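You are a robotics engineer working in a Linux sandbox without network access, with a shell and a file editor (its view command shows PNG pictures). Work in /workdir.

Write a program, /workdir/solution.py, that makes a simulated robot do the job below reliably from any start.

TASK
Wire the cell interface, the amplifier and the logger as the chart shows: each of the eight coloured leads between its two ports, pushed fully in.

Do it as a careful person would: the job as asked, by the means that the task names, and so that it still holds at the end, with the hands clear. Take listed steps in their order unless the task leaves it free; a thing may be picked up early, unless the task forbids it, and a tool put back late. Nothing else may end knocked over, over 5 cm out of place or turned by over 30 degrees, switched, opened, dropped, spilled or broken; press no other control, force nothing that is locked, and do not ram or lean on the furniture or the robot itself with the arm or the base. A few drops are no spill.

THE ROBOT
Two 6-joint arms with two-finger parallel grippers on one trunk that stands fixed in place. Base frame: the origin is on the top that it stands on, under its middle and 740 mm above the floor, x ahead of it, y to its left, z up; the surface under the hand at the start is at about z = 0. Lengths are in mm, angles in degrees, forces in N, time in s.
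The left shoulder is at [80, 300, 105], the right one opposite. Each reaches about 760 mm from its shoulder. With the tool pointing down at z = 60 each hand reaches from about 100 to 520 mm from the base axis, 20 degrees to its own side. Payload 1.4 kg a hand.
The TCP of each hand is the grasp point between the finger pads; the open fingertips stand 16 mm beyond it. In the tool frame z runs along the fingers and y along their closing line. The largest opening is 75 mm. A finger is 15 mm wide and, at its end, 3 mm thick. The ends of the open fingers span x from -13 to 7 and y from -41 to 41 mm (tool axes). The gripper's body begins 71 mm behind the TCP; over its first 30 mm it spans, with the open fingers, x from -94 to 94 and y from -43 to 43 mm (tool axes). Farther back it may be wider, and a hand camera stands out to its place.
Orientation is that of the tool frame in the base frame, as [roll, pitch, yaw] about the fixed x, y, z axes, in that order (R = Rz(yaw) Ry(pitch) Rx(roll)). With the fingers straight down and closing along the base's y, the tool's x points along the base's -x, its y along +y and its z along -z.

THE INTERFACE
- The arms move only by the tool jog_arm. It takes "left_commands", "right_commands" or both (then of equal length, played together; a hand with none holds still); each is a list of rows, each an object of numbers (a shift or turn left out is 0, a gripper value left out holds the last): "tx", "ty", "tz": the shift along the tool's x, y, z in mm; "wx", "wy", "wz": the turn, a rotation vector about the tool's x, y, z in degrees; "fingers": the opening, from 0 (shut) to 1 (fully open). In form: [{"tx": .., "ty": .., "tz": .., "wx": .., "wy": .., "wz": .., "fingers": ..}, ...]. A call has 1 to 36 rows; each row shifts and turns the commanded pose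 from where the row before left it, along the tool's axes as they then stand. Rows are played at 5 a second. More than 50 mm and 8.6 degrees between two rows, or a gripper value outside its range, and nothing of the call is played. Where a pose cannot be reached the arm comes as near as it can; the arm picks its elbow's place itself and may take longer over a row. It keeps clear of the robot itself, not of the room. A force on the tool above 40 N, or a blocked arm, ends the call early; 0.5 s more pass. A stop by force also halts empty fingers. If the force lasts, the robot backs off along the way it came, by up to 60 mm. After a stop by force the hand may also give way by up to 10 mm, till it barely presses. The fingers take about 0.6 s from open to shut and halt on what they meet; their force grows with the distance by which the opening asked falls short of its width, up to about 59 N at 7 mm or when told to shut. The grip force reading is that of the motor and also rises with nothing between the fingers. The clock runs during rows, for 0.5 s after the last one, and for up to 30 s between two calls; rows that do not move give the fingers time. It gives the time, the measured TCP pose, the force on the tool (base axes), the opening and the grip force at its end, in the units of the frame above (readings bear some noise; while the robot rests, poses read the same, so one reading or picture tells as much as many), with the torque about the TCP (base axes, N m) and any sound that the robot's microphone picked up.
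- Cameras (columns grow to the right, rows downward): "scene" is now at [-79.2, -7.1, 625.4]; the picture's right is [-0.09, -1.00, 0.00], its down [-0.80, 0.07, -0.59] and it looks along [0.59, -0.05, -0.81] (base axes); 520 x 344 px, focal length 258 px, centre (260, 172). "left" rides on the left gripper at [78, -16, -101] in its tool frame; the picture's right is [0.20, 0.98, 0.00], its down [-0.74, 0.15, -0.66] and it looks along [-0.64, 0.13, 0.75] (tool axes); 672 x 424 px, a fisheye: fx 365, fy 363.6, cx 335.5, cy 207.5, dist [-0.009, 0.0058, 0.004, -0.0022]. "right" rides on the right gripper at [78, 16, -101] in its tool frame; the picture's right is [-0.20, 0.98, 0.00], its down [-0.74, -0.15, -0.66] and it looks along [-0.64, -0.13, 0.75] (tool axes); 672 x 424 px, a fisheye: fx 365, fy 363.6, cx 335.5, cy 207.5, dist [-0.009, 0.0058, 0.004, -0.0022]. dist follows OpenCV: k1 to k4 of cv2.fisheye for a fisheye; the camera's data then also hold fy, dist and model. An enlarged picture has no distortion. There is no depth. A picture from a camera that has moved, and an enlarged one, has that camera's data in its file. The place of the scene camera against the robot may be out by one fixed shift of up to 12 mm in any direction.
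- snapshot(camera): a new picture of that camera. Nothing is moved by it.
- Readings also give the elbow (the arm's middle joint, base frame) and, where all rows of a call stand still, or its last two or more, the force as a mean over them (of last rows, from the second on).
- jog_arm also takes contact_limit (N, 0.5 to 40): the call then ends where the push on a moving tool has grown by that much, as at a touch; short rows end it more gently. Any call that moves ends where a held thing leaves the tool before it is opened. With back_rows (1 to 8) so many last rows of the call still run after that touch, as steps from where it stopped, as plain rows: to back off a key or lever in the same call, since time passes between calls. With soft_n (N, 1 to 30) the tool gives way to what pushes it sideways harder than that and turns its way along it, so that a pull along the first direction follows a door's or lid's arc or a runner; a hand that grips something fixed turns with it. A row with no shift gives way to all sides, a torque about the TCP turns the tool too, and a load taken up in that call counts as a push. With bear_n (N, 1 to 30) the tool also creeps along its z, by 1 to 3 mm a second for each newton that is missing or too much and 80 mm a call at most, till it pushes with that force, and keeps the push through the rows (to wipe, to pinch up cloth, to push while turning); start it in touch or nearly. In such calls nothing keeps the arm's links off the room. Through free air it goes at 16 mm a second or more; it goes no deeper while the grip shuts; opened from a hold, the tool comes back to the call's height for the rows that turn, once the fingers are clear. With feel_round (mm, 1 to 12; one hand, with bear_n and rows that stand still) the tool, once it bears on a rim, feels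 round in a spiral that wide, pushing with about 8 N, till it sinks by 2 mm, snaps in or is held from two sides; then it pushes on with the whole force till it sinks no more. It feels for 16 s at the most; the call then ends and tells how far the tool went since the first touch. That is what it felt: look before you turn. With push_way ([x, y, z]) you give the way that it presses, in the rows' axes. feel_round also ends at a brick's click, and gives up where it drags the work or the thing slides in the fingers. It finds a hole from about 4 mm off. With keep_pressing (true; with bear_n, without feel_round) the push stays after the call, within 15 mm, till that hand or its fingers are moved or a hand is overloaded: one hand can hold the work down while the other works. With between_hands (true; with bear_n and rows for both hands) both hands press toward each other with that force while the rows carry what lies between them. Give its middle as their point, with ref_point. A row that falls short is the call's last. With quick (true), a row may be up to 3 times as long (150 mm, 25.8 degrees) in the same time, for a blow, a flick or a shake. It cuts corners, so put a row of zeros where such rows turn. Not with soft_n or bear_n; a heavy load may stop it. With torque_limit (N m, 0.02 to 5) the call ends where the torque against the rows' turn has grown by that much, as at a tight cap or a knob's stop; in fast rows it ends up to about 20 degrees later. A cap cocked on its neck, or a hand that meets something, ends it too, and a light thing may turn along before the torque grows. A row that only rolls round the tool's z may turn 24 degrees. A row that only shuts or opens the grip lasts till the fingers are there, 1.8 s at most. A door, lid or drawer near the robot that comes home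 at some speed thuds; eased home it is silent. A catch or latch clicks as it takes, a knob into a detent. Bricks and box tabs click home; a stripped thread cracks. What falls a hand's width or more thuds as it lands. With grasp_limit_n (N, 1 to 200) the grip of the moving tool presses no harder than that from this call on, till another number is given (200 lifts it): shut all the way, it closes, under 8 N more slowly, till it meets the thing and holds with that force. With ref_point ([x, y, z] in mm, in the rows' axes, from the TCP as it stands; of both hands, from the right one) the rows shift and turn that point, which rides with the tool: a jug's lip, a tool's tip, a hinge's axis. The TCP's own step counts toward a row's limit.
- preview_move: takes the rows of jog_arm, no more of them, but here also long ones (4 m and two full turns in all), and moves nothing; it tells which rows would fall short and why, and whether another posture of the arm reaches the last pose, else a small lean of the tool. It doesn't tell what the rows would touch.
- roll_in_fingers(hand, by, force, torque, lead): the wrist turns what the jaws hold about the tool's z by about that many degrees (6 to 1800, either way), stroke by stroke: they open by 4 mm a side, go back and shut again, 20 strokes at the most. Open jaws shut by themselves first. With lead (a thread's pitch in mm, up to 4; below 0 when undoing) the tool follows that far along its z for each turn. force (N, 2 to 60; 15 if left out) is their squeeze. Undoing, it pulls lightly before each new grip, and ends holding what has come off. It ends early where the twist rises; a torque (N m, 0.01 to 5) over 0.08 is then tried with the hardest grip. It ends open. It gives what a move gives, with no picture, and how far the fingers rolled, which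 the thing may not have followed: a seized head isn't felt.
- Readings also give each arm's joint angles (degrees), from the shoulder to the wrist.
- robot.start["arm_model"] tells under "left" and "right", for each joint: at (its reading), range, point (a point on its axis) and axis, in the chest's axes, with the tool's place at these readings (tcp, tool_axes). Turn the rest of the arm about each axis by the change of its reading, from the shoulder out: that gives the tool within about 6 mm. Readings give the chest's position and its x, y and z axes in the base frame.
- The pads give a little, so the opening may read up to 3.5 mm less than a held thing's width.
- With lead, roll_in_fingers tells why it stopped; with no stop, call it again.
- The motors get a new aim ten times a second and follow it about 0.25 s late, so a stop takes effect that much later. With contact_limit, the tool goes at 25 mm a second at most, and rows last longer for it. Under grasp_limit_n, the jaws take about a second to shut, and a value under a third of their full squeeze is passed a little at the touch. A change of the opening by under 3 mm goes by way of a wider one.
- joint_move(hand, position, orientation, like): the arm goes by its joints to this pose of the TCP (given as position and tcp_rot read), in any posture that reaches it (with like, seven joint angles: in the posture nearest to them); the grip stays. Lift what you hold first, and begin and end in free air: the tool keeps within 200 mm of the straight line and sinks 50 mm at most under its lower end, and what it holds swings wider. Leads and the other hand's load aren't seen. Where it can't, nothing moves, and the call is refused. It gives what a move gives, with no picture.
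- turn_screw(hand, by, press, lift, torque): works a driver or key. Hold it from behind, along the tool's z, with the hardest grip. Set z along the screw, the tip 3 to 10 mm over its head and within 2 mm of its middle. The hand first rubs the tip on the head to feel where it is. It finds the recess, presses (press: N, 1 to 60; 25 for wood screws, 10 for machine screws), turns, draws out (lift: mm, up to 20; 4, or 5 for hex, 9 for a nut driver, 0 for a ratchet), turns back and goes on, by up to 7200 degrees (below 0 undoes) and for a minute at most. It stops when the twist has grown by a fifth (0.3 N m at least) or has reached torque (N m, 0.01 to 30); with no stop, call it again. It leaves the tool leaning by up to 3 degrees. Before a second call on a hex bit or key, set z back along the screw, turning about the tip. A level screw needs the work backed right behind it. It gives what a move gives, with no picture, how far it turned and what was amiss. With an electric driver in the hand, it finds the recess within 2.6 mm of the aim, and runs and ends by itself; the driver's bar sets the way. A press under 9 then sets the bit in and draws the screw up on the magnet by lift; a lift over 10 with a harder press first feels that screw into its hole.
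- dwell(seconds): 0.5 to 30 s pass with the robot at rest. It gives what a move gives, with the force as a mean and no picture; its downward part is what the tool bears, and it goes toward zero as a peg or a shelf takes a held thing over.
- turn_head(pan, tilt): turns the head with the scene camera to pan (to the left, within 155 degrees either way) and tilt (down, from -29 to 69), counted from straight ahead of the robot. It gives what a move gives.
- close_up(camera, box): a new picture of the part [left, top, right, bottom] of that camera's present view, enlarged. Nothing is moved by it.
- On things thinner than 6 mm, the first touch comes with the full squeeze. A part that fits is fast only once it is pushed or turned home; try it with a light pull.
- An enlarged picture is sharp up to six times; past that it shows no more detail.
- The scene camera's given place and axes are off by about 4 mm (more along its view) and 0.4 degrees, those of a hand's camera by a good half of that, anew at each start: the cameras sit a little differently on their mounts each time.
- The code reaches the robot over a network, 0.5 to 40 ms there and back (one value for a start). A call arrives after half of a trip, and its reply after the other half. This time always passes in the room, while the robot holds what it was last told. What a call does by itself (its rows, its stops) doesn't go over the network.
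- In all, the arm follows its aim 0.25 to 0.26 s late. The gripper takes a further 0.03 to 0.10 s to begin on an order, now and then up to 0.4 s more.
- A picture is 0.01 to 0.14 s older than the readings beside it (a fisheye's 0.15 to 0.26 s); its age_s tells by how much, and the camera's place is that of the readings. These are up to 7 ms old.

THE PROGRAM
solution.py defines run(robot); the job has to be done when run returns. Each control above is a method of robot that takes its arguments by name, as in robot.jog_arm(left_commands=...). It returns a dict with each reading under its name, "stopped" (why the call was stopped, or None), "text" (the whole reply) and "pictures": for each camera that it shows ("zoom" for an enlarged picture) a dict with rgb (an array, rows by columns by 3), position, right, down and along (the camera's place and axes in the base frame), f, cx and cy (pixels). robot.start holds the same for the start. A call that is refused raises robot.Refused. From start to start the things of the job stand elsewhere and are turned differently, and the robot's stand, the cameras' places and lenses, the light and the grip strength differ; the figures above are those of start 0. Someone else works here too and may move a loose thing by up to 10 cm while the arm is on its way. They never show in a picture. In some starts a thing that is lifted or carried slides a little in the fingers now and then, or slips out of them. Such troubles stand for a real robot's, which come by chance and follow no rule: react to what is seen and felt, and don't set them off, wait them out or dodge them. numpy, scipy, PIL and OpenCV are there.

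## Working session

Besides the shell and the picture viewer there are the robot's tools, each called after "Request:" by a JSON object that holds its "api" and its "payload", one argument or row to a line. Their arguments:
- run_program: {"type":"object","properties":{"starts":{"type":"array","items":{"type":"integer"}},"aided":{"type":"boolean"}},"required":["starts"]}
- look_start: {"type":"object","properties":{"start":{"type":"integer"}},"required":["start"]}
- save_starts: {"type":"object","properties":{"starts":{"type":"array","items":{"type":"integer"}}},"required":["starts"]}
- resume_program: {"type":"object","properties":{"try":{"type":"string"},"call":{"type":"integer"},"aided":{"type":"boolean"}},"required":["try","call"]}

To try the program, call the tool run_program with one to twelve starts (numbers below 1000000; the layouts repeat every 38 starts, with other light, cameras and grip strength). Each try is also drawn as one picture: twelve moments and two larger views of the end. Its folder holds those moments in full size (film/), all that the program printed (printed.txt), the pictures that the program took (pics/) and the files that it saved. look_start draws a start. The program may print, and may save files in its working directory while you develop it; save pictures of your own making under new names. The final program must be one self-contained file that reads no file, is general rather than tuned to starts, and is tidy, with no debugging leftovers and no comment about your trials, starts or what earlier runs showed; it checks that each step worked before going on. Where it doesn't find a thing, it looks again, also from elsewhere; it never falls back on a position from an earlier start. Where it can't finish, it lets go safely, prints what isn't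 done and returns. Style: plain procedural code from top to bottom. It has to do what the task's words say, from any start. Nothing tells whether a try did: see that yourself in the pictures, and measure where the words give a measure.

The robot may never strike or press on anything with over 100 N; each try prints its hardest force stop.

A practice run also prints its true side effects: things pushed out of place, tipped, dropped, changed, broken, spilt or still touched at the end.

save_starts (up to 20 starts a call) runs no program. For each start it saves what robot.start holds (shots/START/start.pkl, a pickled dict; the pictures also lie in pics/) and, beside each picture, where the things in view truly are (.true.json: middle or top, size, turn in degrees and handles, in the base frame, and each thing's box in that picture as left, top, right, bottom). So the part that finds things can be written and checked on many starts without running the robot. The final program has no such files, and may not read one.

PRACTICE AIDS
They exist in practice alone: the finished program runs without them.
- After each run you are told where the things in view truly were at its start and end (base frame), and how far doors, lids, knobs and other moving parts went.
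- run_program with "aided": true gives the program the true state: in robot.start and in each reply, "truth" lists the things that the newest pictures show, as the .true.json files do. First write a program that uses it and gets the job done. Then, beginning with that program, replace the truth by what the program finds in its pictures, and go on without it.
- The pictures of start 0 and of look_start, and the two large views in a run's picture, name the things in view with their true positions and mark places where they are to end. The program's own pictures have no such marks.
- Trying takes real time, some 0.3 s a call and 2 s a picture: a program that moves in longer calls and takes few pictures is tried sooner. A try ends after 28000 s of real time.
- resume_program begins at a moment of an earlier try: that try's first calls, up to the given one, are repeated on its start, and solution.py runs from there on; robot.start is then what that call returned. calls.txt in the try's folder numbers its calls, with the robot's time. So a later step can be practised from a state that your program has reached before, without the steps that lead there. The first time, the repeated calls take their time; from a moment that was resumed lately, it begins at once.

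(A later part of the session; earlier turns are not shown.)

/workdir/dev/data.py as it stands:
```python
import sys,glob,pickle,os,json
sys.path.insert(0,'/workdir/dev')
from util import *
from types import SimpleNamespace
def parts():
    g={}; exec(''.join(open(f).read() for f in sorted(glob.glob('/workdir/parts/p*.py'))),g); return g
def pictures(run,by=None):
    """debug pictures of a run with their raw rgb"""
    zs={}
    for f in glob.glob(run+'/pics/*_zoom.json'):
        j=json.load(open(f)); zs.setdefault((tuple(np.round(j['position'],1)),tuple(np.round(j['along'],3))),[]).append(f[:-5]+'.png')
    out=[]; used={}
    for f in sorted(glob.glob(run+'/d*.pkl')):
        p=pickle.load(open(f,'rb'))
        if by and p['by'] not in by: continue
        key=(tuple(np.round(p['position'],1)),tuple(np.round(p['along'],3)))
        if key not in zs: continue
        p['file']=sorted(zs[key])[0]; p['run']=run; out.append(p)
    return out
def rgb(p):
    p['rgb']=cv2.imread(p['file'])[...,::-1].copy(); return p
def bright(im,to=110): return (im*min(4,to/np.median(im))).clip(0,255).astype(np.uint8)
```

```bash
cd /workdir && cat parts/p4_motion.py
```

```text
# ---------------------------------------------------------------- moving

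def hand_balls(hand, opening, grip):
    """Balls (x, y, z, radius) that fill the hand and the plug that it holds, in the tool's frame."""
    finger = [(5, 14, 2), (-4, 14, 2), (4, 2, 3), (-15, 2, 3), (3, -12, 4), (-12, -12, 4), (-27, -12, 4),
              (-1, -34, 8), (-22, -34, 8), (-44, -34, 8), (-5, -56, 12), (-30, -56, 12), (-56, -56, 12), (-82, -62, 12)]
    balls = [(x, side * (opening / 2 + r), z, r) for x, z, r in finger for side in (1, -1)]
    balls += points_of(np.linspace(-88, 1, 5), np.linspace(-37, 37, 4), [-77, -95], [7]).tolist()
    balls += [(-44, 0, -125, 38), (-44, 0, -165, 42), (15, 0, -118, 10), (45, -8 * SIDE[hand], -112, 10),
              (78, -16 * SIDE[hand], -101, 18)]
    if grip is not None:
        balls += [(*apply(grip, [x, 0, 0]), r) for x, r in ((-15, 6), (-4, 9), (6, 9), (19, 3), (TIP - 2, 2))]
    return np.array(balls)


def obstacles(job):
    """All that an arm must keep off, as blocks: inverse poses, middles and half sizes.

    The last four are the parked left and right arm, and their bases.
    """
    blocks = [(port_pose(job.belief, (box, 0)), box_span(box)) for box in range(3)]
    blocks += [(port_pose(job.belief, port), [[-48, -8, -12], [0, 8, 8]]) for port in job.seated]
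    behind = port_pose(job.belief, (AMPLIFIER, 0))[0, 3] + BOX_DEPTH
    spans = [[[behind, -2000, 0], [2000, 2000, 2000]], [[-2000, -2000, 0], [2000, job.wall + 10, 2000]],
             [[-40, -40, 0], [40, 40, 2000]], [[-140, -90, 540], [40, 90, 2000]]]
    spans += [[[-130, 300 * side - 90, 420], [200, 300 * side + 90, 800]] for side in SIDE.values()]
    spans += [[[5, 300 * side - 50, 0], [118, 300 * side + 50, 145]] for side in SIDE.values()]
    blocks += [(np.eye(4), span) for span in spans]
    spans = np.array([span for _, span in blocks], float)
    return np.array([inverse(T) for T, _ in blocks]), spans.mean(1), (spans[:, 1] - spans[:, 0]) / 2


def room(blocks, hand, q, balls):
    """The least distance of the arm from the blocks, and the least height of its hand."""
    points, T = links(hand, q)
    upper = np.linspace(points[0], points[1], 5)[1:]
    centres = np.r_[upper, np.linspace(points[1], points[2], 6)[1:], points[3:], apply(T, balls[:, :3])]
    radii = np.r_[40, 40, 40, 50, np.full(6, 48), balls[:, 3]]
    local = np.einsum('bij,nj->bni', blocks[0][:, :3, :3], centres) + blocks[0][:, None, :3, 3]
    beyond = abs(local - blocks[1][:, None]) - blocks[2][:, None]
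    distances = np.linalg.norm(np.maximum(beyond, 0), axis=2) + np.minimum(beyond.max(2), 0) - radii
    distances[-2:, :len(upper)] = distances[-4 if hand == 'left' else -3] = np.inf
    return distances.min(), (centres[:, 2] - radii).min()


def workable(hand, q, spare=0):
    """Whether the joints are in range, the elbow is bent and the wrist is well off the axis of the base."""
    out = (links(hand, q)[0][3] - links(hand, q)[0][0]) @ turn(z=q[0])[:, 0] + 20
    return q[2] > 24 and out > 45 and np.all((q > JOINT_LOW + spare) & (q < JOINT_HIGH - spare))


def reach_joints(job, hand, T):
    """The joint angles for a true pose; None if the arm cannot work there."""
    q = joints_for(hand, T)
    return q if q[2] > 24 and workable(hand, q - joint_errors(job.belief, hand, q)) else None


def fits(job, blocks, hand, poses, balls, margin=3.0):
    for T in poses:
        q = reach_joints(job, hand, T)
        if q is None or room(blocks, hand, q, balls)[0] < margin:
            return False
    return True


def row_count(A, B, pace):
    step = to_vector(inverse(A) @ B)
    return max(np.linalg.norm(step[:3]) / pace, np.linalg.norm(step[3:]) / 7.5)


def trailing(job, hand):
    return np.linalg.norm(read_pose(job.reply, hand)[:3, 3] - job.aim[hand][:3, 3])


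def settle(job, hand, aim):
    """Commands a pose close by, exactly and whatever was commanded before."""
    angles = Rotation.from_matrix(aim[:3, :3]).as_euler('xyz', degrees=True)
    try:
        job.reply = job.robot.joint_move(hand=hand, position=aim[:3, 3].tolist(), orientation=angles.tolist(),
                                         like=list(job.reply[hand + '_joint angles']))
    except job.robot.Refused as refusal:
        raise Trouble(f'the {hand} arm cannot get there: {refusal}')
    job.aim[hand] = read_pose(job.reply, hand) if job.reply['stopped'] else aim
    if job.reply['stopped'] or trailing(job, hand) > 10:
        raise Trouble(f'the {hand} arm is held back')


def play(job, hand, aims, pace=45, opening=None, rest=1, free=True, **options):
    """Commands the poses one after the other, along straight lines of at most pace mm a row.

    free: nothing holds the tool, so that it has to arrive.
    """
    poses = [job.aim[hand]]
    for aim in aims:
        last = poses[-1]
        count, step = int(row_count(last, aim, pace)) + 1, to_vector(inverse(last) @ aim)
        poses += [last @ from_vector(step * k / count) for k in range(1, count + 1)]
    poses += poses[-1:] * rest
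    rows = [dict(zip(('tx', 'ty', 'tz', 'wx', 'wy', 'wz'), to_vector(inverse(A) @ B).tolist()))
            for A, B in zip(poses, poses[1:])]
    if opening is not None:
        rows[0]['fingers'] = opening / FULL_OPENING
    for first in range(0, len(rows), 36):
        job.reply = job.robot.jog_arm(**{hand + '_commands': rows[first:first + 36]}, **options)
        job.snapped |= 'snap' in str(job.reply.get('heard'))
        job.aim[hand] = read_pose(job.reply, hand) if job.reply['stopped'] else poses[:first + 37][-1]
        if job.reply['stopped'] and options:
            return
        if job.reply['stopped']:
            raise Trouble(f"the {hand} arm was stopped: {job.reply['stopped']}")
        if 'out of reach' in job.reply['text'] and trailing(job, hand) > 25:
            settle(job, hand, read_pose(job.reply, hand))
            raise Trouble(f'the {hand} arm fell short')
        if free and trailing(job, hand) > 6:
            settle(job, hand, job.aim[hand])


def move(job, hand, goals, pace=10, **options):
    """A short move along straight lines through true poses."""
    play(job, hand, [reading_for(job.belief, hand, T) for T in goals], pace, **options)
    return where(job, hand)


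def move_exactly(job, hand, T):
    settle(job, hand, reading_for(job.belief, hand, T))


def set_fingers(job, hand, opening):
    play(job, hand, [], opening=opening, rest=3, free=False)
    return job.reply[hand + '_gripper_width']


def sweep(hand, stops, pace):
    """Joint angles from stop to stop, one set a row."""
    path = []
    for a, b in zip(stops, stops[1:]):
        probes = [forward(hand, q) for q in np.linspace(a, b, 6)]
        count = int(5.2 * max(row_count(A, B, pace) for A, B in zip(probes, probes[1:]))) + 1
        path += list(np.linspace(a, b, count + 1)[1:])
    return path


def detours(job, hand, start, goal):
    """Lists of stops between two postures, the plainest first."""
    yield []
    for lift in (30, 70, 120):
        raised = [reach_joints(job, hand, shifted(forward(hand, q), [-0.5 * lift, 0, lift])) for q in (start, goal)]
        raised = [q for q in raised if q is not None]
        yield from [[q] for q in raised] + [raised]
    chance = np.random.default_rng(0)
    for spread in np.linspace(0.1, 1, 200):
        yield [start + (goal - start) * share + spread * (chance.uniform(0, 0.5) * (PARKED - start)
                                                          + chance.normal(0, 20, 6)) for share in (0.2, 0.8)]


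def route(job, hand, start, goal, balls, pace, allowed=None):
    """Joint angles, one set a row, that lead clear of all things; None if there is no such way."""
    blocks = obstacles(job)
    least = np.min([(12, 60)] + [np.array(room(blocks, hand, q, balls)) - 1.5 for q in (start, goal)], axis=0)
    for stops in detours(job, hand, start, goal):
        if all(workable(hand, q, 4) for q in stops):
            path = sweep(hand, [start, *stops, goal], pace)
            if all(np.all(room(blocks, hand, q, balls) >= least) and (allowed is None or allowed(forward(hand, q)))
                   for q in path):
                return path
    return None


def travel(job, hand, goals, opening=None, anchor=None):
    """Takes the tool through true poses, clear of all things; a held plug stays within its lead of the anchor."""
    grip, poses = job.grip[hand], [where(job, hand), *goals]
    balls = hand_balls(hand, max(job.reply[hand + '_gripper_width'], opening or 0), grip)
    stops = [joints_for(hand, T) for T in poses]

    def stretch(T):
        return 0 if anchor is None else np.linalg.norm(apply(T @ grip, BEND) - anchor)

    most, path = max(SPAN, *map(stretch, poses)) + 10, []
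    for start, goal in zip(stops, stops[1:]):
        part = route(job, hand, start, goal, balls, 42 if grip is None else 26, lambda T: stretch(T) <= most)
        if part is None:
            raise Trouble(f'the {hand} arm finds no free way')
        path += part
    play(job, hand, [reading_for(job.belief, hand, forward(hand, q)) for q in path], 48, opening)


def park(job, hand):
    travel(job, hand, [forward(hand, PARKED)])
```

```bash
cd /workdir && cat parts/p5_handling.py
```

```text
# ---------------------------------------------------------------- handling a plug

def dip_of(plug):
    """How far a plug's pin points downward."""
    return -np.degrees(np.arcsin(plug[2, 0]))


def grasp_pose(plug, twist, lean, gap=3.2):
    """The tool on a plug, turned against it by twist, with the fingertips gap above the plug's underside."""
    heading = heading_of(plug) + twist
    T = tool_pose(plug[:3, 3], heading, lean - np.clip(dip_of(plug) * np.cos(np.radians(twist)), -3, 25))
    corner = turn(z=heading) @ [0.2 * (lean - LEAN) - 1, 0, gap - HALF]
    return shifted(T, corner - T[:3, :3] @ [7, 0, 16])


def grip_after(plug, twist, T):
    """The pose of a plug in the tool's frame, once the fingers at T have shut on it and squared it."""
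    return inverse(T) @ pose(turn(z=heading_of(plug) + wrapped(twist, 90)) @ turn(y=dip_of(plug)), plug[:3, 3])


def opening_for(twist):
    return 25 + 0.3 * abs(wrapped(twist, 90))


def hover(T):
    """The tool straight above T, high enough to pass over the leads that hang from the ports."""
    return shifted(T, [0, 0, max(0, 84 - T[2, 3])])


def at_depth(port, depth, rise=0.0):
    """The pose of a plug whose tip is so deep in the port with this pose."""
    return port @ pose(place=[depth - TIP, 0, rise])


def staged(port):
    return at_depth(port, -18, 12)


USUAL_GRIP = inverse(grasp_pose(np.eye(4), 0, LEAN))


def holds_plug(job, hand):
    return 11.3 < job.reply[hand + '_gripper_width'] < 14.6


def look_down(job, hand, point, heading, distance, opening):
    """Takes a picture of a point with the hand's camera, steeply from above and behind."""
    ahead = np.array([78, 0, -101]) + distance * np.array([-0.36, 0, 0.93])
    blocks, balls = obstacles(job), hand_balls(hand, opening, None)
    for farther, swing, lean in points_of([0, 25], [0, 15, -15], [18, 30, 42, 5]):
        T = tool_pose(point + [0, 0, farther], heading + swing, lean) @ pose(place=-ahead)
        if fits(job, blocks, hand, [T], balls, 8):
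            travel(job, hand, [T], opening)
            return hand_view(job, hand, apply(inverse(where(job, hand)), point), 90)
    raise Trouble('the hand cannot get there to look')


def grasp(job, hand, plug, twist, lean, gap):
    """Comes down on a plug at this pose and shuts the fingers on it."""
    opening, T = opening_for(twist), grasp_pose(plug, twist, lean, gap)
    if not fits(job, obstacles(job), hand, [T], hand_balls(hand, opening, None), 1.0):
        raise Trouble('there is no room for the hand')
    move(job, hand, [hover(T), shifted(T, [0, 0, 22])], 16, opening=opening, rest=0)
    move_exactly(job, hand, shifted(T, [0, 0, 13]))
    for _ in range(2):
        if move(job, hand, [T], 5, free=False, contact_limit=18)[2, 3] < T[2, 3] + 2.2:
            break
    if where(job, hand)[2, 3] > T[2, 3] + 4.5:
        raise Trouble('something is under the fingers')
    T = where(job, hand)
    width = set_fingers(job, hand, 0)
    if not holds_plug(job, hand):
        raise Trouble(f'the fingers shut on {width} mm')
    job.grip[hand] = grip_after(plug, twist, T)


def pick(job, hand, plug, twist, lean, gap):
    picture = look_down(job, hand, plug.pose[:3, 3], heading_of(plug.pose) + twist, 170, opening_for(twist))
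    grasp(job, hand, sight_lying_plug(job, picture, plug), twist, lean, gap)
    move(job, hand, [hover(where(job, hand))], 14, rest=0)
    if not holds_plug(job, hand):
        raise Trouble('the plug slipped out')


def arc_over(pivot, start, end, radius):
    """Points from above start to above end, at a radius from the pivot."""
    points = np.linspace(start, end, int(np.linalg.norm((end - start)[:2]) / 80) + 2)
    heights = pivot[2] + np.sqrt(np.maximum(radius ** 2 - np.square(points - pivot)[:, :2].sum(1), 0))
    return np.c_[points[:, :2], np.maximum(heights, 90)]


def holding_pose(job, blocks, hand, point, heading):
    """A pose in which the hand holds the bend of its lead at a point, turned toward a heading; None if there is none."""
    grip, outward = job.grip[hand], np.degrees(np.arctan2(point[1] - 300 * SIDE[hand], point[0] - 60))
    for farther, share, lean in points_of([0, 40, 80], [1, 0.5, 0], [LEAN, 55, 68, 81, 100]):
        T = tool_pose((0, 0, 0), outward + share * np.clip(heading - outward, -45, 45), lean)
        T = shifted(T, point + farther * turn(z=outward)[:, 0] - apply(T @ grip, BEND))
        if workable(hand, joints_for(hand, T), 7) and fits(job, blocks, hand, [T], hand_balls(hand, 14, grip), 20):
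            return T
    return None


def bring(job, hand, goal, pivot, landing=None):
    """Carries the held plug to above the pose goal, so high that its lead does not sweep the table.

    pivot: the lead's other end. With a landing, that end is lifted out from among the other leads too, and is
    laid down on top of them at that pose.
    """
    grip, blocks = job.grip[hand], obstacles(job)
    ends = where(job, hand), hover(goal @ inverse(grip))
    here, there = (apply(T @ grip, BEND) for T in ends)
    if landing is None:
        points = arc_over(pivot, here, there, SPAN - 30)
    else:
        touch = apply(landing, [60, 0, -HALF])   # the plug tips over and is drawn back from where it touches down
        flight = arc_over(pivot, pivot, touch, 0) + [0, 0, SPAN + 50]
        points = np.r_[arc_over(pivot, here, pivot, SPAN + 10), flight, arc_over(touch, touch, there, SPAN + 73)]
    headings = np.linspace(*(np.degrees(np.arctan2(-T[0, 1], T[1, 1])) for T in ends), len(points))
    poses = [holding_pose(job, blocks, hand, point, heading) for point, heading in zip(points, headings)]
    travel(job, hand, [T for T in poses if T is not None] + [ends[1]], anchor=pivot if landing is None else None)
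    if not holds_plug(job, hand):
        raise Trouble('the plug slipped out')


def lay_down(job, hand, spot):
    """Lowers the held plug onto the table at the pose spot."""
    T = shifted(spot, [0, 0, 2.5]) @ inverse(job.grip[hand])
    move(job, hand, [shifted(T, [0, 0, 16])], 14, rest=0, free=False)
    move(job, hand, [T], 5, free=False, contact_limit=18)
    set_fingers(job, hand, 28)
    job.grip[hand] = None


def carry(job, hand, plugs, pace):
    """Takes the held plug along straight lines through these poses."""
    move(job, hand, [plug @ inverse(job.grip[hand]) for plug in plugs], pace)


def sight_both(job, hand, port, last, reach):
    """Looks at the held plug and its port, last seen at last: the port's pose, and the pin's tip in its frame."""
    if not holds_plug(job, hand):
        raise Trouble('the plug slipped out')
    picture = hand_view(job, hand, USUAL_GRIP[:3, 3], 120)
    job.grip[hand] = sight_held_plug(job, picture, job.grip[hand])
    plug = picture['tool'] @ job.grip[hand]
    expected = pose(port_pose(job.belief, port)[:3, :3], last[:3, 3])
    seen = sight_port(job, picture, port, expected, reach, [plug])[0]
    return seen, apply(inverse(seen) @ plug, [TIP, 0, 0])


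def press(job, hand, seen, depth, force, pace=6):
    """Takes the pin to a depth, with the soft joints wound up to give this force.

    A hard push slants downward, which keeps the box from sliding.
    """
    grip = job.grip[hand]
    q = joints_for(hand, reading_for(job.belief, hand, at_depth(seen, depth) @ inverse(grip)))
    push = seen[:3, :3] @ [force, 0, -0.8 * max(force - 3, 0)]
    torques = jacobian(hand, q, apply(grip, [TIP - 5, 0, 0])).T @ push
    play(job, hand, [forward(hand, q + np.degrees(torques / STIFFNESS))], pace, free=False)


def pull_out(job, hand, port, seen):
    """Draws the pin straight back; tells whether it came clear of the port."""
    press(job, hand, seen, -10, -2, 4)
    return sight_both(job, hand, port, seen, 6)[1][0] < -2


def line_up(job, hand, port, seen):
    """Sets the pin right before the hole; returns the port's pose as seen from there."""
    for tolerance in (0.9, 1.2, 1.6, 2.2):
        move_exactly(job, hand, at_depth(seen, -4) @ inverse(job.grip[hand]))
        seen, tip = sight_both(job, hand, port, seen, 5)
        if np.hypot(*tip[1:]) < tolerance:
            return seen
    raise Trouble('the pin cannot be lined up')


def enter(job, hand, port):
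    """Puts the pin of the held plug into the hole; returns the port's pose as seen from there."""
    seen, tip = sight_both(job, hand, port, port_pose(job.belief, port), 9)
    if not fits(job, obstacles(job), hand, [at_depth(seen, FULL_DEPTH) @ inverse(job.grip[hand])],
                hand_balls(hand, 14, None), -2.0):
        raise Trouble('the plug sits badly in the fingers')
    for attempt in range(5):
        if job.snapped or tip[0] > 3.5 and np.hypot(*tip[1:]) < 3 or attempt and not pull_out(job, hand, port, seen):
            return seen @ pose(place=[0, tip[1], tip[2]])
        if attempt == 4:
            raise Trouble('the pin does not find the hole')
        seen = line_up(job, hand, port, seen)
        if attempt % 2:
            way = (inverse(where(job, hand)) @ seen)[:3, 0]
            play(job, hand, [], rest=2, free=False, bear_n=8, feel_round=4, push_way=way.tolist())
            settle(job, hand, read_pose(job.reply, hand))
        else:
            press(job, hand, seen, 8, 3, 4)
        seen, tip = sight_both(job, hand, port, seen, 6)


def push_home(job, hand, seen):
    """Pushes the plug on, no harder than it takes, and eases off again; tells whether it snapped home."""
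    for force in (7, 10, 13, 16, 19, 22):
        press(job, hand, seen, 11, force)
        if job.snapped or apply(inverse(seen) @ where(job, hand) @ job.grip[hand], [TIP, 0, 0])[0] > FULL_DEPTH + 6:
            break
    if job.snapped:
        press(job, hand, seen, FULL_DEPTH, force)
    press(job, hand, seen, FULL_DEPTH if job.snapped else 11, 0, 12)
    return job.snapped


def shake_off(job, hand, port):
    """Dips the pin and draws it back, so that a lead that has got onto it drops off."""
    near = staged(port_pose(job.belief, port))
    ways = [[near, near @ pose(turn(y=dip), [-back, 0, 25]), near @ pose(place=[-back, 0, 45]),
             near @ pose(place=[0, 0, 45]), near] for dip, back in ((35, 40), (20, 25), (0, 10))]
    for way in ways:
        if fits(job, obstacles(job), hand, [T @ inverse(job.grip[hand]) for T in way], hand_balls(hand, 14, None), 0):
            return carry(job, hand, way, 12)


def back_away(job, hand, port):
    set_fingers(job, hand, 24)
    job.grip[hand] = None
    move(job, hand, [shifted(where(job, hand), port_pose(job.belief, port)[:3, :3] @ [-14, 0, 36])], 12, rest=0)


def inspect(job, hand, port):
    """Looks at a port from above: the pose of the plug in it, and how deep it sits; None and 0 if it is empty."""
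    expected, best = port_pose(job.belief, port), (0.3, None, 0)
    for swing in (0, 25 * SIDE[hand], -25 * SIDE[hand]):
        picture = look_down(job, hand, seat_pose(job, port)[:3, 3], heading_of(expected) + swing, 200, 30)
        seen, information, share = sight_port(job, picture, port, expected, 12, [seat_pose(job, port)])
        if share > 0.7:
            job.lessons.append((picture, port, seen, information))
        poses = [at_depth(seen, FULL_DEPTH) @ pose(turn(x=roll)) for roll in steps(42, 7)]
        shifts = points_of(np.arange(-11, 2, 0.5), steps(0.5, 0.5), [0]) @ seen[:3, :3].T
        score, T = fit_plug(job, picture, None, poses, shifts, (2, 0.3, 0.15, 4, 1.5, 1.5))
        depth = apply(inverse(seen) @ T, [TIP, 0, 0])[0]
        if score > 0.3 and depth > HOME_DEPTH:
            return T, depth
        best = max(best, (score, T, depth), key=lambda find: find[0])
    return best[1:]


def seat(job, hand, colour, port):
    """Plugs in the plug that is held before its port, and lets go of it."""
    for _ in range(3):
        job.snapped = False
        seen = enter(job, hand, port)
        at = BOXES_AT + 3 * port[0]   # the push may shift the box
        job.doubt[at:at + 3, at:at + 3] += np.diag([1.5, 1.0, 0.4]) ** 2
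        if push_home(job, hand, seen) or not pull_out(job, hand, port, seen):
            job.seated[port] = colour
            return back_away(job, hand, port)
        shake_off(job, hand, port)
    raise Trouble('the plug does not go in')


def make_sure(job, hand, port):
    """Looks whether a plug is fully in, and takes hold of it and pushes again if it is not."""
    for _ in range(3):
        plug, depth = inspect(job, hand, port)
        if depth > HOME_DEPTH:
            return job.checked.add(port)
        colour = job.seated.pop(port)
        if plug is None:
            raise Trouble('the plug is not in its port')
        try:
            grasp(job, hand, plug, 0, LEAN, 3.2)
        finally:
            if job.grip[hand] is None:
                job.seated[port] = colour
        seat(job, hand, colour, port)
    raise Trouble('the plug does not stay fully in')
```

```bash
cd /workdir && cat parts/p6_plan.py; cat dev/debug.py
```

```text
# ---------------------------------------------------------------- choosing the next step

PLUGGING_GRASPS = [(twist, LEAN) for twist in (0, 12, -12, 24, -24)]
ANY_GRASPS = [(twist + back, lean) for twist in (0, 14, -14, 28, -28) for lean in (LEAN, 22, 4) for back in (0, 180)]


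def can_grasp(job, blocks, hand, plug, twist, lean):
    T = grasp_pose(plug, twist, lean)
    return fits(job, blocks, hand, [T, hover(T)], hand_balls(hand, opening_for(twist), None), 4.0)


def hands_for(job, blocks, port):
    T = port_pose(job.belief, port)
    poses = [plug @ inverse(USUAL_GRIP) for plug in (staged(T), at_depth(T, FULL_DEPTH + 12))]
    return [hand for hand in SIDE if all(reach_joints(job, hand, T) is not None for T in poses)
            and fits(job, blocks, hand, poses[:1], hand_balls(hand, 24, None))]


def from_panels(job, points):
    """How far points lie in front of the rack."""
    beyond = [abs(apply(inverse(port_pose(job.belief, (box, 0))), points) - box_span(box).mean(0))
              - np.diff(box_span(box), axis=0) / 2 for box in range(3)]
    return np.linalg.norm(np.maximum(beyond, 0)[..., :2], axis=-1).min(0)


def unfinished(job):
    return [colour for colour, ports in CHART.items() if any(port not in job.seated for port in ports)]


def anchor_of(job, colour):
    """The bend of a lead behind its plug that is already in; None if neither is."""
    return next((apply(seat_pose(job, port), BEND) for port in CHART[colour] if port in job.seated), None)


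def other_leads(job, table, colour):
    """A map of what is in the way. Leads that hang from a port count far more: one that is caught drags its box."""
    others = {name: lead for name, lead in table.leads.items() if name != colour}
    hanging = sum(lead * (name in job.seated.values()) for name, lead in others.items())
    eye, spots = table.view['pose'][:3, 3], TABLE - TABLE[0, 0]
    beneath = [sample(hanging, (spots + (TABLE - eye) * (z - HALF) / (eye[2] - z))[..., 1::-1]) for z in range(3, 44, 5)]
    return sum(others.values()) + 4 * np.max(beneath, 0)


def best_grasp(job, blocks, others, hand, plug, grasps):
    """The cost, twist and lean of the grasp that least meets other leads; None if the hand has no room."""
    fingers, pin = points_of(steps(12, 2), steps(18, 3), [0]), apply(plug, points_of(np.arange(14, 33, 2), steps(3, 3), [0]))
    costs = [(700 * on_table(others, np.r_[pin, apply(plug @ pose(turn(z=twist)), fingers)]).mean()
              + 2 * abs(wrapped(twist, 90)) + 0.3 * (LEAN - lean) + 0.1 * abs(twist), twist, lean) for twist, lean in grasps]
    return next((grasp for grasp in sorted(costs) if can_grasp(job, blocks, hand, plug, *grasp[1:])), None)


def places_round(pivot):
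    """The poses in which the far plug of a lead lies at ease, when the lead comes from a port at the pivot."""
    return [level_pose([*pivot[:2], HALF], side * way) @ pose(turn(z=-35 * side), [distance, 0, 0])
            for side, way, distance in points_of([1, -1], np.arange(84, 141, 7), [225, 255, 285])]


def best_place(job, blocks, others, places, takers, allowed):
    """The cost and the pose of the freest allowed place at which one of the takers can take a plug for plugging."""
    middles = np.array([place[:3, 3] for place in places])
    costs = (600 * on_table(cv2.GaussianBlur(others, (0, 0), 22), middles) + job.chance.uniform(0, 5, len(places))
             + 3 * np.maximum(0, 110 - from_panels(job, middles)) + 1.5 * np.maximum(0, 190 - middles[:, 0])
             + 2 * np.maximum(0, abs(middles[:, 1] - job.wall - 600) - 440))
    for index in costs.argsort():
        doubts = [places[index] @ pose(turn(z=off), [ahead, 0.8 * off, 0]) for off, ahead in ((-30, 0), (30, 0), (0, 30))]
        if allowed(places[index]) and any(all(any(can_grasp(job, blocks, taker, T, *grasp) for grasp in PLUGGING_GRASPS)
                                              for T in doubts) for taker in takers):
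            return costs[index], places[index]
    return np.inf, None


def can_lay(job, blocks, hand, grip, spot):
    T = spot @ inverse(grip)
    return fits(job, blocks, hand, [T, hover(T)], hand_balls(hand, 28, None), 10)


def can_land(job, hand, landing):
    """Whether a hand can let the far end of a lead down at this pose."""
    x, y, _ = apply(landing, [60, 0, 0])
    return (150 < np.hypot(x - 60, y - 300 * SIDE[hand]) < 580 and x > 140 and abs(y - job.wall - 600) < 540
            and from_panels(job, [landing[:3, 3]])[0] > 60)


def plugging_steps(job, blocks, others, plug, hands):
    """The ways to take a plug straight to one of its ports. hands: those that reach each empty port."""
    ports = [port for port in CHART[plug.colour] if port in hands]
    for port in ports:
        for hand in hands[port]:
            grasp, cost, landing = best_grasp(job, blocks, others, hand, plug.pose, PLUGGING_GRASPS), 0, None
            if grasp and len(ports) == 2:
                cost, landing = best_place(job, blocks, others, places_round(apply(seat_pose(job, port), BEND)),
                                           hands[ports[1 - ports.index(port)]], lambda T: can_land(job, hand, T))
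            if grasp:
                yield SimpleNamespace(cost=grasp[0] + cost, grasp=grasp[1:], hand=hand, port=port, landing=landing,
                                      goal=staged(port_pose(job.belief, port)))


def moving_steps(job, blocks, others, plug, takers):
    """The ways to take a plug up only to lay it somewhere better."""
    anchor, far_end = anchor_of(job, plug.colour), pose(turn(z=180), [-SPAN - 50, 0, 0])
    places = places_round(anchor) if anchor is not None else [
        level_pose([x, y, HALF], heading) for x, y, heading in points_of([190, 230, 270], steps(400, 50), [90, -90])]
    for hand in SIDE:
        grasp = best_grasp(job, blocks, others, hand, plug.pose, ANY_GRASPS)
        if grasp:
            grip = grip_after(plug.pose, grasp[1], grasp_pose(plug.pose, *grasp[1:]))
            cost, spot = best_place(job, blocks, others, places, takers, lambda T: (
                anchor is not None or can_land(job, hand, T @ far_end)) and can_lay(job, blocks, hand, grip, T))
            if spot is not None:
                yield SimpleNamespace(cost=200 + grasp[0] + cost, grasp=grasp[1:], hand=hand, port=None, goal=spot,
                                      landing=spot @ far_end if anchor is None else None)


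def far_end_of(job, table, plug):
    """About where the bend at the other end of a plug's lead is."""
    if anchor_of(job, plug.colour) is not None:
        return anchor_of(job, plug.colour)
    ways = np.r_[TABLE[table.leads[plug.colour] > 0], [apply(plug.pose, BEND)]] - plug.pose[:3, 3]
    distances = np.linalg.norm(ways, axis=1)
    return plug.pose[:3, 3] + 0.88 * ways[np.argmax(distances * (distances < SPAN + 110))]


def choose_step(job, table):
    """A begun lead comes first, then those nearest to the rack, where the finished ones will hang."""
    blocks, turns, best = obstacles(job), {}, SimpleNamespace(cost=np.inf)
    hands = {port: hands_for(job, blocks, port) for ports in CHART.values() for port in ports if port not in job.seated}
    for colour in unfinished(job):
        ahead = np.average(TABLE[..., 0], weights=table.leads[colour] + 1e-9)
        turns[colour] = (4000 - 5 * ahead if anchor_of(job, colour) is None else 0) + 150 * job.failures[colour]
    for colour in sorted(turns, key=turns.get):
        plugs = find_plugs(job, table, colour) if turns[colour] < best.cost else []
        others, takers = other_leads(job, table, colour), {hand for port in CHART[colour] for hand in hands.get(port, ())}
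        for ways, least, choices in ((plugging_steps, 0, hands), (moving_steps, 200, takers)):
            for plug in plugs:
                for step in ways(job, blocks, others, plug, choices) if turns[colour] + least < best.cost else ():
                    step.cost += turns[colour] + job.chance.uniform(0, 1 + 60 * job.failures[colour])
                    if step.cost < best.cost:
                        best = SimpleNamespace(**vars(step), plug=plug, others=others, takers=takers,
                                               pivot=far_end_of(job, table, plug))
    return best if best.cost < np.inf else None


# ---------------------------------------------------------------- the job

def get_ready(job):
    """Lifts both arms out of the head's view, and finds the cameras' mounts, the wall and the boxes."""
    for hand in SIDE:
        raised = tool_pose(job.aim[hand][:3, 3] + [-20, 0, 65], 0, 20)
        path = sweep(hand, [joints_for(hand, job.aim[hand]), joints_for(hand, raised), RAISED], 42)
        play(job, hand, [forward(hand, q) for q in path], 48, FULL_OPENING)
        measure_mount(job, hand)
        play(job, hand, [forward(hand, q) for q in sweep(hand, [RAISED, PARKED], 42)], 48)
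    for pan, tilt in ((0, 60), (0, 48), (15, 55), (-15, 55)):
        job.robot.turn_head(pan=pan, tilt=tilt)
        view = table_view(job)
        boxes = find_boxes(view)
        if boxes:
            break
    else:
        raise Trouble('the three boxes were not found')
    for box, T in boxes.items():
        job.belief[BOXES_AT + 3 * box:][:3] = *T[:2, 3], heading_of(T)
    for box, T in boxes.items():
        seen, information, _ = fit_edges(view, T, disc_outline(range(PORTS[box])), (4, 3, 2, 2), (15, 15, 15, 1, 1, 5))
        learn(job, view, (box, 0), seen, information)
    job.wall = find_wall(view)


def calibrate(job, hand, sights):
    """Looks at ports from several postures, the first from afar, to learn how the arm is off its readings."""
    first = True
    for port, heading, lean, distance in sights:
        ahead = np.array([78, 0, -101]) + distance * np.array([-0.39, 0, 0.92])
        T = tool_pose(port_pose(job.belief, port)[:3, 3], heading, lean) @ pose(place=-ahead)
        if not fits(job, obstacles(job), hand, [T], hand_balls(hand, 0, None), 25):
            continue
        try:
            travel(job, hand, [T], 0)
            picture = hand_view(job, hand, ahead, 200 if first else 160)
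            seen = sight_port(job, picture, port, port_pose(job.belief, port), 39 if first else 10, least=0.7)
            learn(job, picture, port, *seen[:2])
            first = False
        except Trouble as trouble:
            print(f'calibrating the {hand} arm: {trouble}')
    park(job, hand)
    if first:
        raise Trouble(f'the {hand} hand does not see the panels')


def withdraw(job, hand):
    """Opens the fingers, lifts the hand clear and parks it."""
    if job.reply[hand + '_gripper_width'] < 20:
        set_fingers(job, hand, 24)
    job.grip[hand] = None
    T = where(job, hand)
    if T[2, 3] < 80:
        move(job, hand, [hover(T)], 14, rest=0, free=False)
    park(job, hand)
    while job.lessons:
        learn(job, *job.lessons.pop())


def put_back(job, step, pivot):
    """Lays the held plug at a free place, or else on the table right below."""
    hand, blocks = step.hand, obstacles(job)
    spot = best_place(job, blocks, step.others, places_round(pivot), step.takers,
                      lambda T: can_lay(job, blocks, hand, job.grip[hand], T))[1]
    if spot is not None:
        with suppress(Trouble):
            bring(job, hand, spot, pivot)
            return lay_down(job, hand, spot)
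    held = where(job, hand) @ job.grip[hand]
    for back, share in points_of([0, 30, 60, 100, 150], [1, 0.5, 0]):
        spot = level_pose([held[0, 3] - back, held[1, 3], HALF], share * heading_of(held))
        if can_lay(job, blocks, hand, job.grip[hand], spot) and from_panels(job, [spot[:3, 3]])[0] > 70:
            with suppress(Trouble):
                travel(job, hand, [hover(spot @ inverse(job.grip[hand]))])
            return lay_down(job, hand, spot)


def do_step(job, step):
    colour, hand, pivot = step.plug.colour, step.hand, step.pivot
    try:
        pick(job, hand, step.plug, *step.grasp, job.chance.uniform(2, 5.5) if job.failures[colour] else 3.2)
        bring(job, hand, step.goal, pivot, step.landing)
        pivot = pivot if step.landing is None else apply(step.landing, BEND)
        if step.port is None:
            lay_down(job, hand, step.goal)
            job.failures[colour] += 0.3
        else:
            carry(job, hand, [step.goal], 12)
            seat(job, hand, colour, step.port)
            make_sure(job, hand, step.port)
            job.failures[colour] = 0
    except Trouble as trouble:
        print(f'{colour} lead: {trouble}')
        job.failures[colour] += 1
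        if job.grip[hand] is not None and holds_plug(job, hand):
            put_back(job, step, pivot)
    withdraw(job, hand)


def run(robot):
    start = robot.start
    job = SimpleNamespace(robot=robot, reply=start, aim={hand: read_pose(start, hand) for hand in SIDE},
                          belief=np.zeros(len(FIRST_DOUBT)), doubt=np.diag(np.square(FIRST_DOUBT)), lessons=[],
                          wall=None, seated={}, checked=set(), missed=[], snapped=False, grip=dict.fromkeys(SIDE), failures=Counter(),
                          chance=np.random.default_rng(1))
    job.given_mount = {hand: inverse(job.aim[hand]) @ given_pose(start['pictures'][hand]) for hand in SIDE}
    job.mount = dict(job.given_mount)
    try:
        get_ready(job)
        calibrate(job, 'left', [((INTERFACE, 3), -10, 42, 290), ((INTERFACE, 2), 0, 35, 270), ((INTERFACE, 0), 35, 42, 190),
                                ((AMPLIFIER, 1), -40, 30, 190), ((AMPLIFIER, 3), 0, 45, 190)])
        calibrate(job, 'right', [((AMPLIFIER, 4), 15, 42, 290), ((LOGGER, 0), 0, 35, 250), ((LOGGER, 0), -30, 42, 190),
                                 ((AMPLIFIER, 6), 40, 30, 190), ((AMPLIFIER, 3), 0, 45, 190)])
        for _ in range(45):
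            table = survey(job)
            step = choose_step(job, table)
            if step is None or sum(job.failures.values()) > 7:
                break
            do_step(job, step)
    except Trouble as trouble:
        print('stopped:', trouble)
    undone = unfinished(job)
    print('not done: ' + ', '.join(undone) if undone else 'all eight leads are plugged in')


# ======== development only ========
import pickle, time, traceback, os, sys
np.set_printoptions(precision=1, suppress=True, linewidth=220)
_LOG = open('log.txt', 'w'); _N = [0]; _JOB = [None]; _CALLS = [0]; _STEP=[0]; _LAST=[None]
def _log(*a):
    job = _JOB[0]
    print('[%d t%.0f]' % (_CALLS[0], job.reply['t'] if job else 0), *a, file=_LOG, flush=True)
def _save(tag, im):
    _N[0] += 1
    cv2.imwrite('d%04d_s%02d_%s.jpg' % (_N[0], _STEP[0], tag), np.ascontiguousarray(im[..., ::-1]), [1, 88])
def _dots(im, picture, P, col):
    for u in pixels(picture, P).clip(-999, 9999): cv2.circle(im, (int(round(u[0] * 4)), int(round(u[1] * 4))), 4, col, -1, shift=2)
def _wrap(name):
    def deco(f):
        g = globals()[name]
        globals()[name] = lambda *a, **k: f(g, *a, **k)
    return deco
_print = print
def print(*a, **k):
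    _print(*a, **k)
    if 'file' not in k: _log('>>>', *a)
@_wrap('fit_edges')
def _(g, picture, start, outline, *a, **k):
    r = g(picture, start, outline, *a, **k); _LAST[0] = r[2]; _OUT[0] = apply(r[0], outline[0])
    return r
_OUT = [None]; _PICS = []
def _mark(P, v): _PICS[-1].setdefault('fits', []).append((P, v))
def _plug(picture, T): return apply(T, plug_outline(eye_of(picture, T), 0.6)[0])
@_wrap('fit_plug')
def _(g, job, picture, *a):
    r = g(job, picture, *a)
    if r[0] > picture.get('score', 0): picture['score'] = r[0]; picture['plug'] = r[1]
    return r
def _flush():
    while _PICS:
        p = _PICS.pop(0); im = (p['rgb'] * min(3, 110 / np.median(p['rgb']))).clip(0, 255).astype(np.uint8)
        if 'plug' in p: p.setdefault('fits', []).append((_plug(p, p['plug']), p['score']))
        for P, share in p.get('fits', []): _dots(im, p, P[::2], (0, 255, 0))
        cv2.putText(im, '%d %s %s' % (p['call'], p['by'], ' '.join('%.2f' % s for _, s in p.get('fits', []))), (5, 660), 0, 1.1, (255, 255, 0), 2)
        _save(p['by'], im)
        pickle.dump({k: v for k, v in p.items() if k not in ('rgb', 'fits')}, open('d%04d.pkl' % _N[0], 'wb'))
@_wrap('hand_view')
def _(g, job, hand, point, half):
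    _flush(); p = g(job, hand, point, half); by = sys._getframe(2).f_code.co_name
    p['by'] = sys._getframe(3).f_code.co_name if by == 'look_down' else by; p['call'] = _CALLS[0]; _PICS.append(p)
    return p
def _keep(name, args):
    _PICS[-1].setdefault('args', []).append((name, args, {k: v for k, v in vars(_JOB[0]).items() if k in ('belief', 'mount', 'wall')} | {'seated': dict(_JOB[0].seated), 'reply': {k: v for k, v in _JOB[0].reply.items() if 'width' in k}}))
@_wrap('sight_port')
def _(g, job, picture, port, expected, reach, plugs=(), least=0.4):
    _keep('sight_port', (port, expected, reach, plugs))
    r = g(job, picture, port, expected, reach, plugs, least); _mark(apply(r[0], disc_outline(np.arange(PORTS[port[0]]) - port[1])[0]), r[2]); _LAST[0] = picture['pshare'] = r[2]
    if reach > 6: _log('  port', port, 'off', to_vector(inverse(port_pose(job.belief, port)) @ r[0]), 'share %.2f' % r[2])
    return r
@_wrap('sight_lying_plug')
def _(g, job, picture, plug):
    _keep('sight_lying_plug', (plug,))
    try: return g(job, picture, plug)
    finally: _log('  lying off', to_vector(inverse(plug.pose) @ picture['plug']), 'score %.2f' % picture['score'])
@_wrap('sight_held_plug')
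def _(g, job, picture, grip):
    _keep('sight_held_plug', (grip,))
    T = g(job, picture, grip); _HELD[0] = _LAST[0]; _mark(_OUT[0], _LAST[0])
    return T
_HELD = [0]
@_wrap('sight_both')
def _(g, job, hand, port, last, reach):
    grip = job.grip[hand]; r = g(job, hand, port, last, reach)
    _log('  tip', r[1], 'rot', to_vector(inverse(r[0]) @ where(job, hand) @ job.grip[hand])[3:], 'slip', to_vector(inverse(grip) @ job.grip[hand])[[0, 1, 2, 4]], 'sh %.2f %.2f' % (_HELD[0], _LAST[0]))
    return r
@_wrap('press')
def _(g, job, hand, seen, depth, force, pace=6):
    g(job, hand, seen, depth, force, pace); y = job.reply; r = 'snap' in str(y.get('heard'))
    v = inverse(seen) @ where(job, hand) @ job.grip[hand]
    _log('  PRESS', depth, force, 'SNAP' if r else '', 'read', apply(v, [TIP, 0, 0]), to_vector(v)[3:], 'F', np.array(y[hand + '_ft_force']) @ seen[:3, :3])
    return r
_MAX = [99]
@_wrap('do_step')
def _(g, *a):
    g(*a); _MAX[0] -= 1
    if not _MAX[0]: survey(a[0]); raise Trouble('enough')
@_wrap('inspect')
def _(g, job, hand, port):
    r = g(job, hand, port); _log('  seated', port, 'depth %.2f' % r[1], 'score %.2f' % _PICS[-1].get('score', 0))
    return r
@_wrap('grasp')
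def _(g, job, hand, plug, twist, lean, gap):
    try: g(job, hand, plug, twist, lean, gap)
    finally: _log('  shut', job.reply[hand + '_gripper_width'], 'off', to_vector(inverse(grasp_pose(plug, twist, lean, gap)) @ where(job, hand))[:3], 'z %.1f' % plug[2, 3])
@_wrap('learn')
def _(g, job, picture, *a):
    _JOB[0] = job; g(job, picture, *a)
@_wrap('measure_mount')
def _(g, job, hand):
    _JOB[0] = job; g(job, hand); _log('mount', hand, job.mount[hand][:3, 3] - job.given_mount[hand][:3, 3])
@_wrap('calibrate')
def _(g, job, hand, *a):
    g(job, hand, *a); _log('belief', hand, job.belief[ARM_AT[hand]:][:18], 'scene', job.belief[36:42], 'boxes', job.belief[42:], 'wall', job.wall)
@_wrap('table_view')
def _(g, job):
    _flush(); _STEP[0] += 1; call = _CALLS[0]; v = g(job)
    im = sample(v['rgb'], pixels(v, TABLE))[::-1, ::-1]
    _save('top', (im * min(3, 110 / np.median(im))).clip(0, 255).astype(np.uint8))
    cv2.imwrite('view%02d.jpg' % _STEP[0], v['rgb'][..., ::-1], [1, 97])
    pickle.dump(dict(view={k: x for k, x in v.items() if k != 'rgb'}, job={k: x for k, x in vars(job).items() if k not in ('robot', 'reply', 'lessons')}, call=call, step=_STEP[0]), open('view%02d.pkl' % _STEP[0], 'wb'))
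    return v
_FOUND = []
@_wrap('find_plugs')
def _(g, *a):
    r = g(*a); _FOUND.extend(r); return r
@_wrap('choose_step')
def _(g, job, table):
    _FOUND.clear(); t = time.process_time(); s = g(job, table)
    _log('== step', _STEP[0], 'seated', len(job.seated), 'plugs', ' '.join('%s(%.0f,%.0f,%.0f|%.2f)' % (p.colour[:3], *p.pose[:2, 3], heading_of(p.pose), p.score) for p in _FOUND))
    if s: _log('   -> s%d' % _STEP[0], s.plug.colour, s.plug.pose[:2, 3].round(), round(heading_of(s.plug.pose)), s.hand, 'grasp', *s.grasp, 'cost %.0f' % s.cost, 'port %s' % (s.port,) if s.port else 'MOVE to %s %.0f' % (s.goal[:2, 3], heading_of(s.goal)), 'land %.0f %.0f %.0f' % (*s.landing[:2, 3], heading_of(s.landing)) if s.landing is not None else '', 'cpu %.1f' % (time.process_time() - t))
    return s
@_wrap('settle')
def _(g, job, hand, aim):
    before = trailing(job, hand); by = sys._getframe(1).f_code.co_name
    g(job, hand, aim)
    if by == 'play' or trailing(job, hand) > 1.5: _log('  settle', by, '%.1f -> %.1f' % (before, trailing(job, hand)))
class _Robot:
    def __init__(self, robot): self.r = robot
    def __getattr__(self, name):
        f = getattr(self.r, name)
        if name in ('start', 'Refused'): return f
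        def call(**k):
            _CALLS[0] += 1; r = f(**k)
            if r.get('heard') and 'snap' != str(r['heard']): _log('HEARD', r['heard'])
            if name == 'jog_arm' and ('short' in r['text'] or 'reach' in r['text']): _log('TEXT', [l for l in r['text'].split('\n') if 'short' in l or 'reach' in l])
            if 'feel_round' in k: _log('FEEL', str(r['stopped'])[:90])
            if name == 'jog_arm' and r['stopped'] and 'feel_round' not in k: _log('STOP', r['stopped'][:110])
            return r
        return call
@_wrap('run')
def _(g, robot):
    t = time.time()
    try: g(_Robot(robot))
    except Exception: _log(traceback.format_exc()); raise
    finally:
        _flush(); _log('end; real %.0f s, cpu %.0f s' % (time.time() - t, time.process_time()), 'boxes', _JOB[0].belief[42:])
```

```bash
cd /workdir && cat dev/dry.py dev/build.sh dev/sub.py dev/mtops.py dev/sheet.py; ls runs | tail -20
```

```text
# usage: dry.py run:step ...   plans a step on a saved view and draws it
import sys; sys.path.insert(0,'/workdir/dev')
from data import *
import time
g=parts(); globals().update(g)
def load_view(run,step):
    v=pickle.load(open('%s/view%02d.pkl'%(run,step),'rb')); job=SimpleNamespace(**v['job']); view=v['view']
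    view['rgb']=cv2.imread('%s/view%02d.jpg'%(run,step))[...,::-1].copy()
    job.missed=[]
    g['table_view']=lambda job:view
    return job,view
if __name__=='__main__':
  ims=[]
  for a in sys.argv[1:]:
    run,step=a.split(':'); job,view=load_view('runs/'+run,int(step))
    t=time.process_time(); table=g['survey'](job); t1=time.process_time(); s=choose_step(job,table); t2=time.process_time()
    im=bright(sample(view['rgb'],pixels(view,TABLE))).copy()
    px=lambda p:(int(p[1]+780),int(p[0]))
    if s:
        print(a,s.plug.colour,s.plug.pose[:2,3].round(),round(heading_of(s.plug.pose)),s.hand,s.grasp,'cost %.0f'%s.cost,s.port,s.landing is not None and (s.landing[:2,3].round(),round(heading_of(s.landing))),'cpu %.1f %.1f'%(t1-t,t2-t1))
        T=grasp_pose(s.plug.pose,*s.grasp); job.grip[s.hand]=grip_after(s.plug.pose,s.grasp[0],T)
        g['where']=lambda job,hand:hover(T); job.reply={s.hand+'_gripper_width':13}
        def fake(job,hand,aims,*a,**k):
            P=[apply(true_pose(job.belief,hand,A)@job.grip[hand],BEND) for A in aims]
            print('   rows',len(P),'cpu %.1f'%(time.process_time()-t2),'z',' '.join('%.0f'%p[2] for p in P[::5]))
            for p in P: cv2.circle(im,px(p),max(1,int(p[2]/70)),(0,255,255),1)
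        g['play']=fake
        try: bring(job,s.hand,s.goal,s.pivot,s.landing)
        except Trouble as e: print('   ',e)
        for P,c in ((s.landing,(255,0,255)),(s.goal,(0,255,0))):
            if P is not None: cv2.arrowedLine(im,px(apply(P,[TAIL,0,0])),px(apply(P,[TIP,0,0])),c,3)
    else: print(a,'no step')
    im=im[::-1,::-1][40:,100:-200].copy(); cv2.putText(im,a,(5,25),0,0.9,(255,255,0),2); ims.append(im)
  G=grid(ims,2); k=min(1,1600/G.shape[1]); save('tmp/a.jpg',cv2.resize(G,None,fx=k,fy=k,interpolation=cv2.INTER_AREA))
#!/bin/bash
cd /workdir
if [ "$1" = final ]; then cat parts/p*.py > solution.py; else cat parts/p*.py dev/debug.py $1 > solution.py; fi
python -c "import ast;ast.parse(open('solution.py').read())" && wc -l solution.py
def sub(f,a,b):
    f='/workdir/parts/'+{'1':'p1_geometry','2':'p2_edges','3':'p3_belief','4':'p4_motion','5':'p5_handling','6':'p6_plan'}[str(f)]+'.py' if len(str(f))==1 else f
    s=open(f).read(); assert s.count(a)==1,(f,s.count(a),a); open(f,'w').write(s.replace(a,b))

def between(f,a,b,new):
    import glob
    f=glob.glob('/workdir/parts/p%s_*.py'%f)[0]; s=open(f).read(); i=s.index(a); j=s.index(b,i) if b else len(s); open(f,'w').write(s[:i]+new+s[j:])
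# usage: mtops.py cols run:step ...   top views of several runs, centred on the rack
import sys,glob,cv2,pickle
sys.path.insert(0,'/workdir/dev')
from util import *
ims=[]
for a in sys.argv[2:]:
    d,s=a.split(':'); d='/workdir/runs/'+d
    wall=int(pickle.load(open(d+'/view%02d.pkl'%max(2,int(s)),'rb'))['job']['wall'])
    im=cv2.imread(glob.glob(d+'/d*_s%02d_top.jpg'%int(s))[0])[60:,max(0,780-wall-1180):780-wall,::-1].copy()
    cv2.putText(im,a[4:],(5,25),0,0.9,(255,255,0),2); ims.append(im)
g=grid(ims,int(sys.argv[1])); k=min(1,1600/g.shape[1])
save('/workdir/tmp/a.jpg',cv2.resize(g,None,fx=k,fy=k,interpolation=cv2.INTER_AREA))
# usage: sheet.py run_dir n size idx...   (contact sheet of debug pictures by their call numbers)
import sys,glob,pickle,cv2,numpy as np
sys.path.insert(0,'/workdir/dev')
from util import *
d=sys.argv[1]; n=int(sys.argv[2]); size=int(sys.argv[3]); calls=[int(a) for a in sys.argv[4:]]
by={}
for f in sorted(glob.glob(d+'/d*.pkl')):
    p=pickle.load(open(f,'rb')); by[p['call']]=glob.glob(f[:-4]+'_*.jpg')[0]
save('/workdir/tmp/a.jpg',grid([cv2.imread(by[c])[...,::-1] for c in calls],n,size))
015_start6
016_start0
016_start1
016_start12
016_start2
016_start36
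016_start6
017_start0
017_start10
017_start12
017_start15
017_start36
017_start6
018_start0
018_start10
018_start12
018_start15
018_start36
018_start6
019_start0
```

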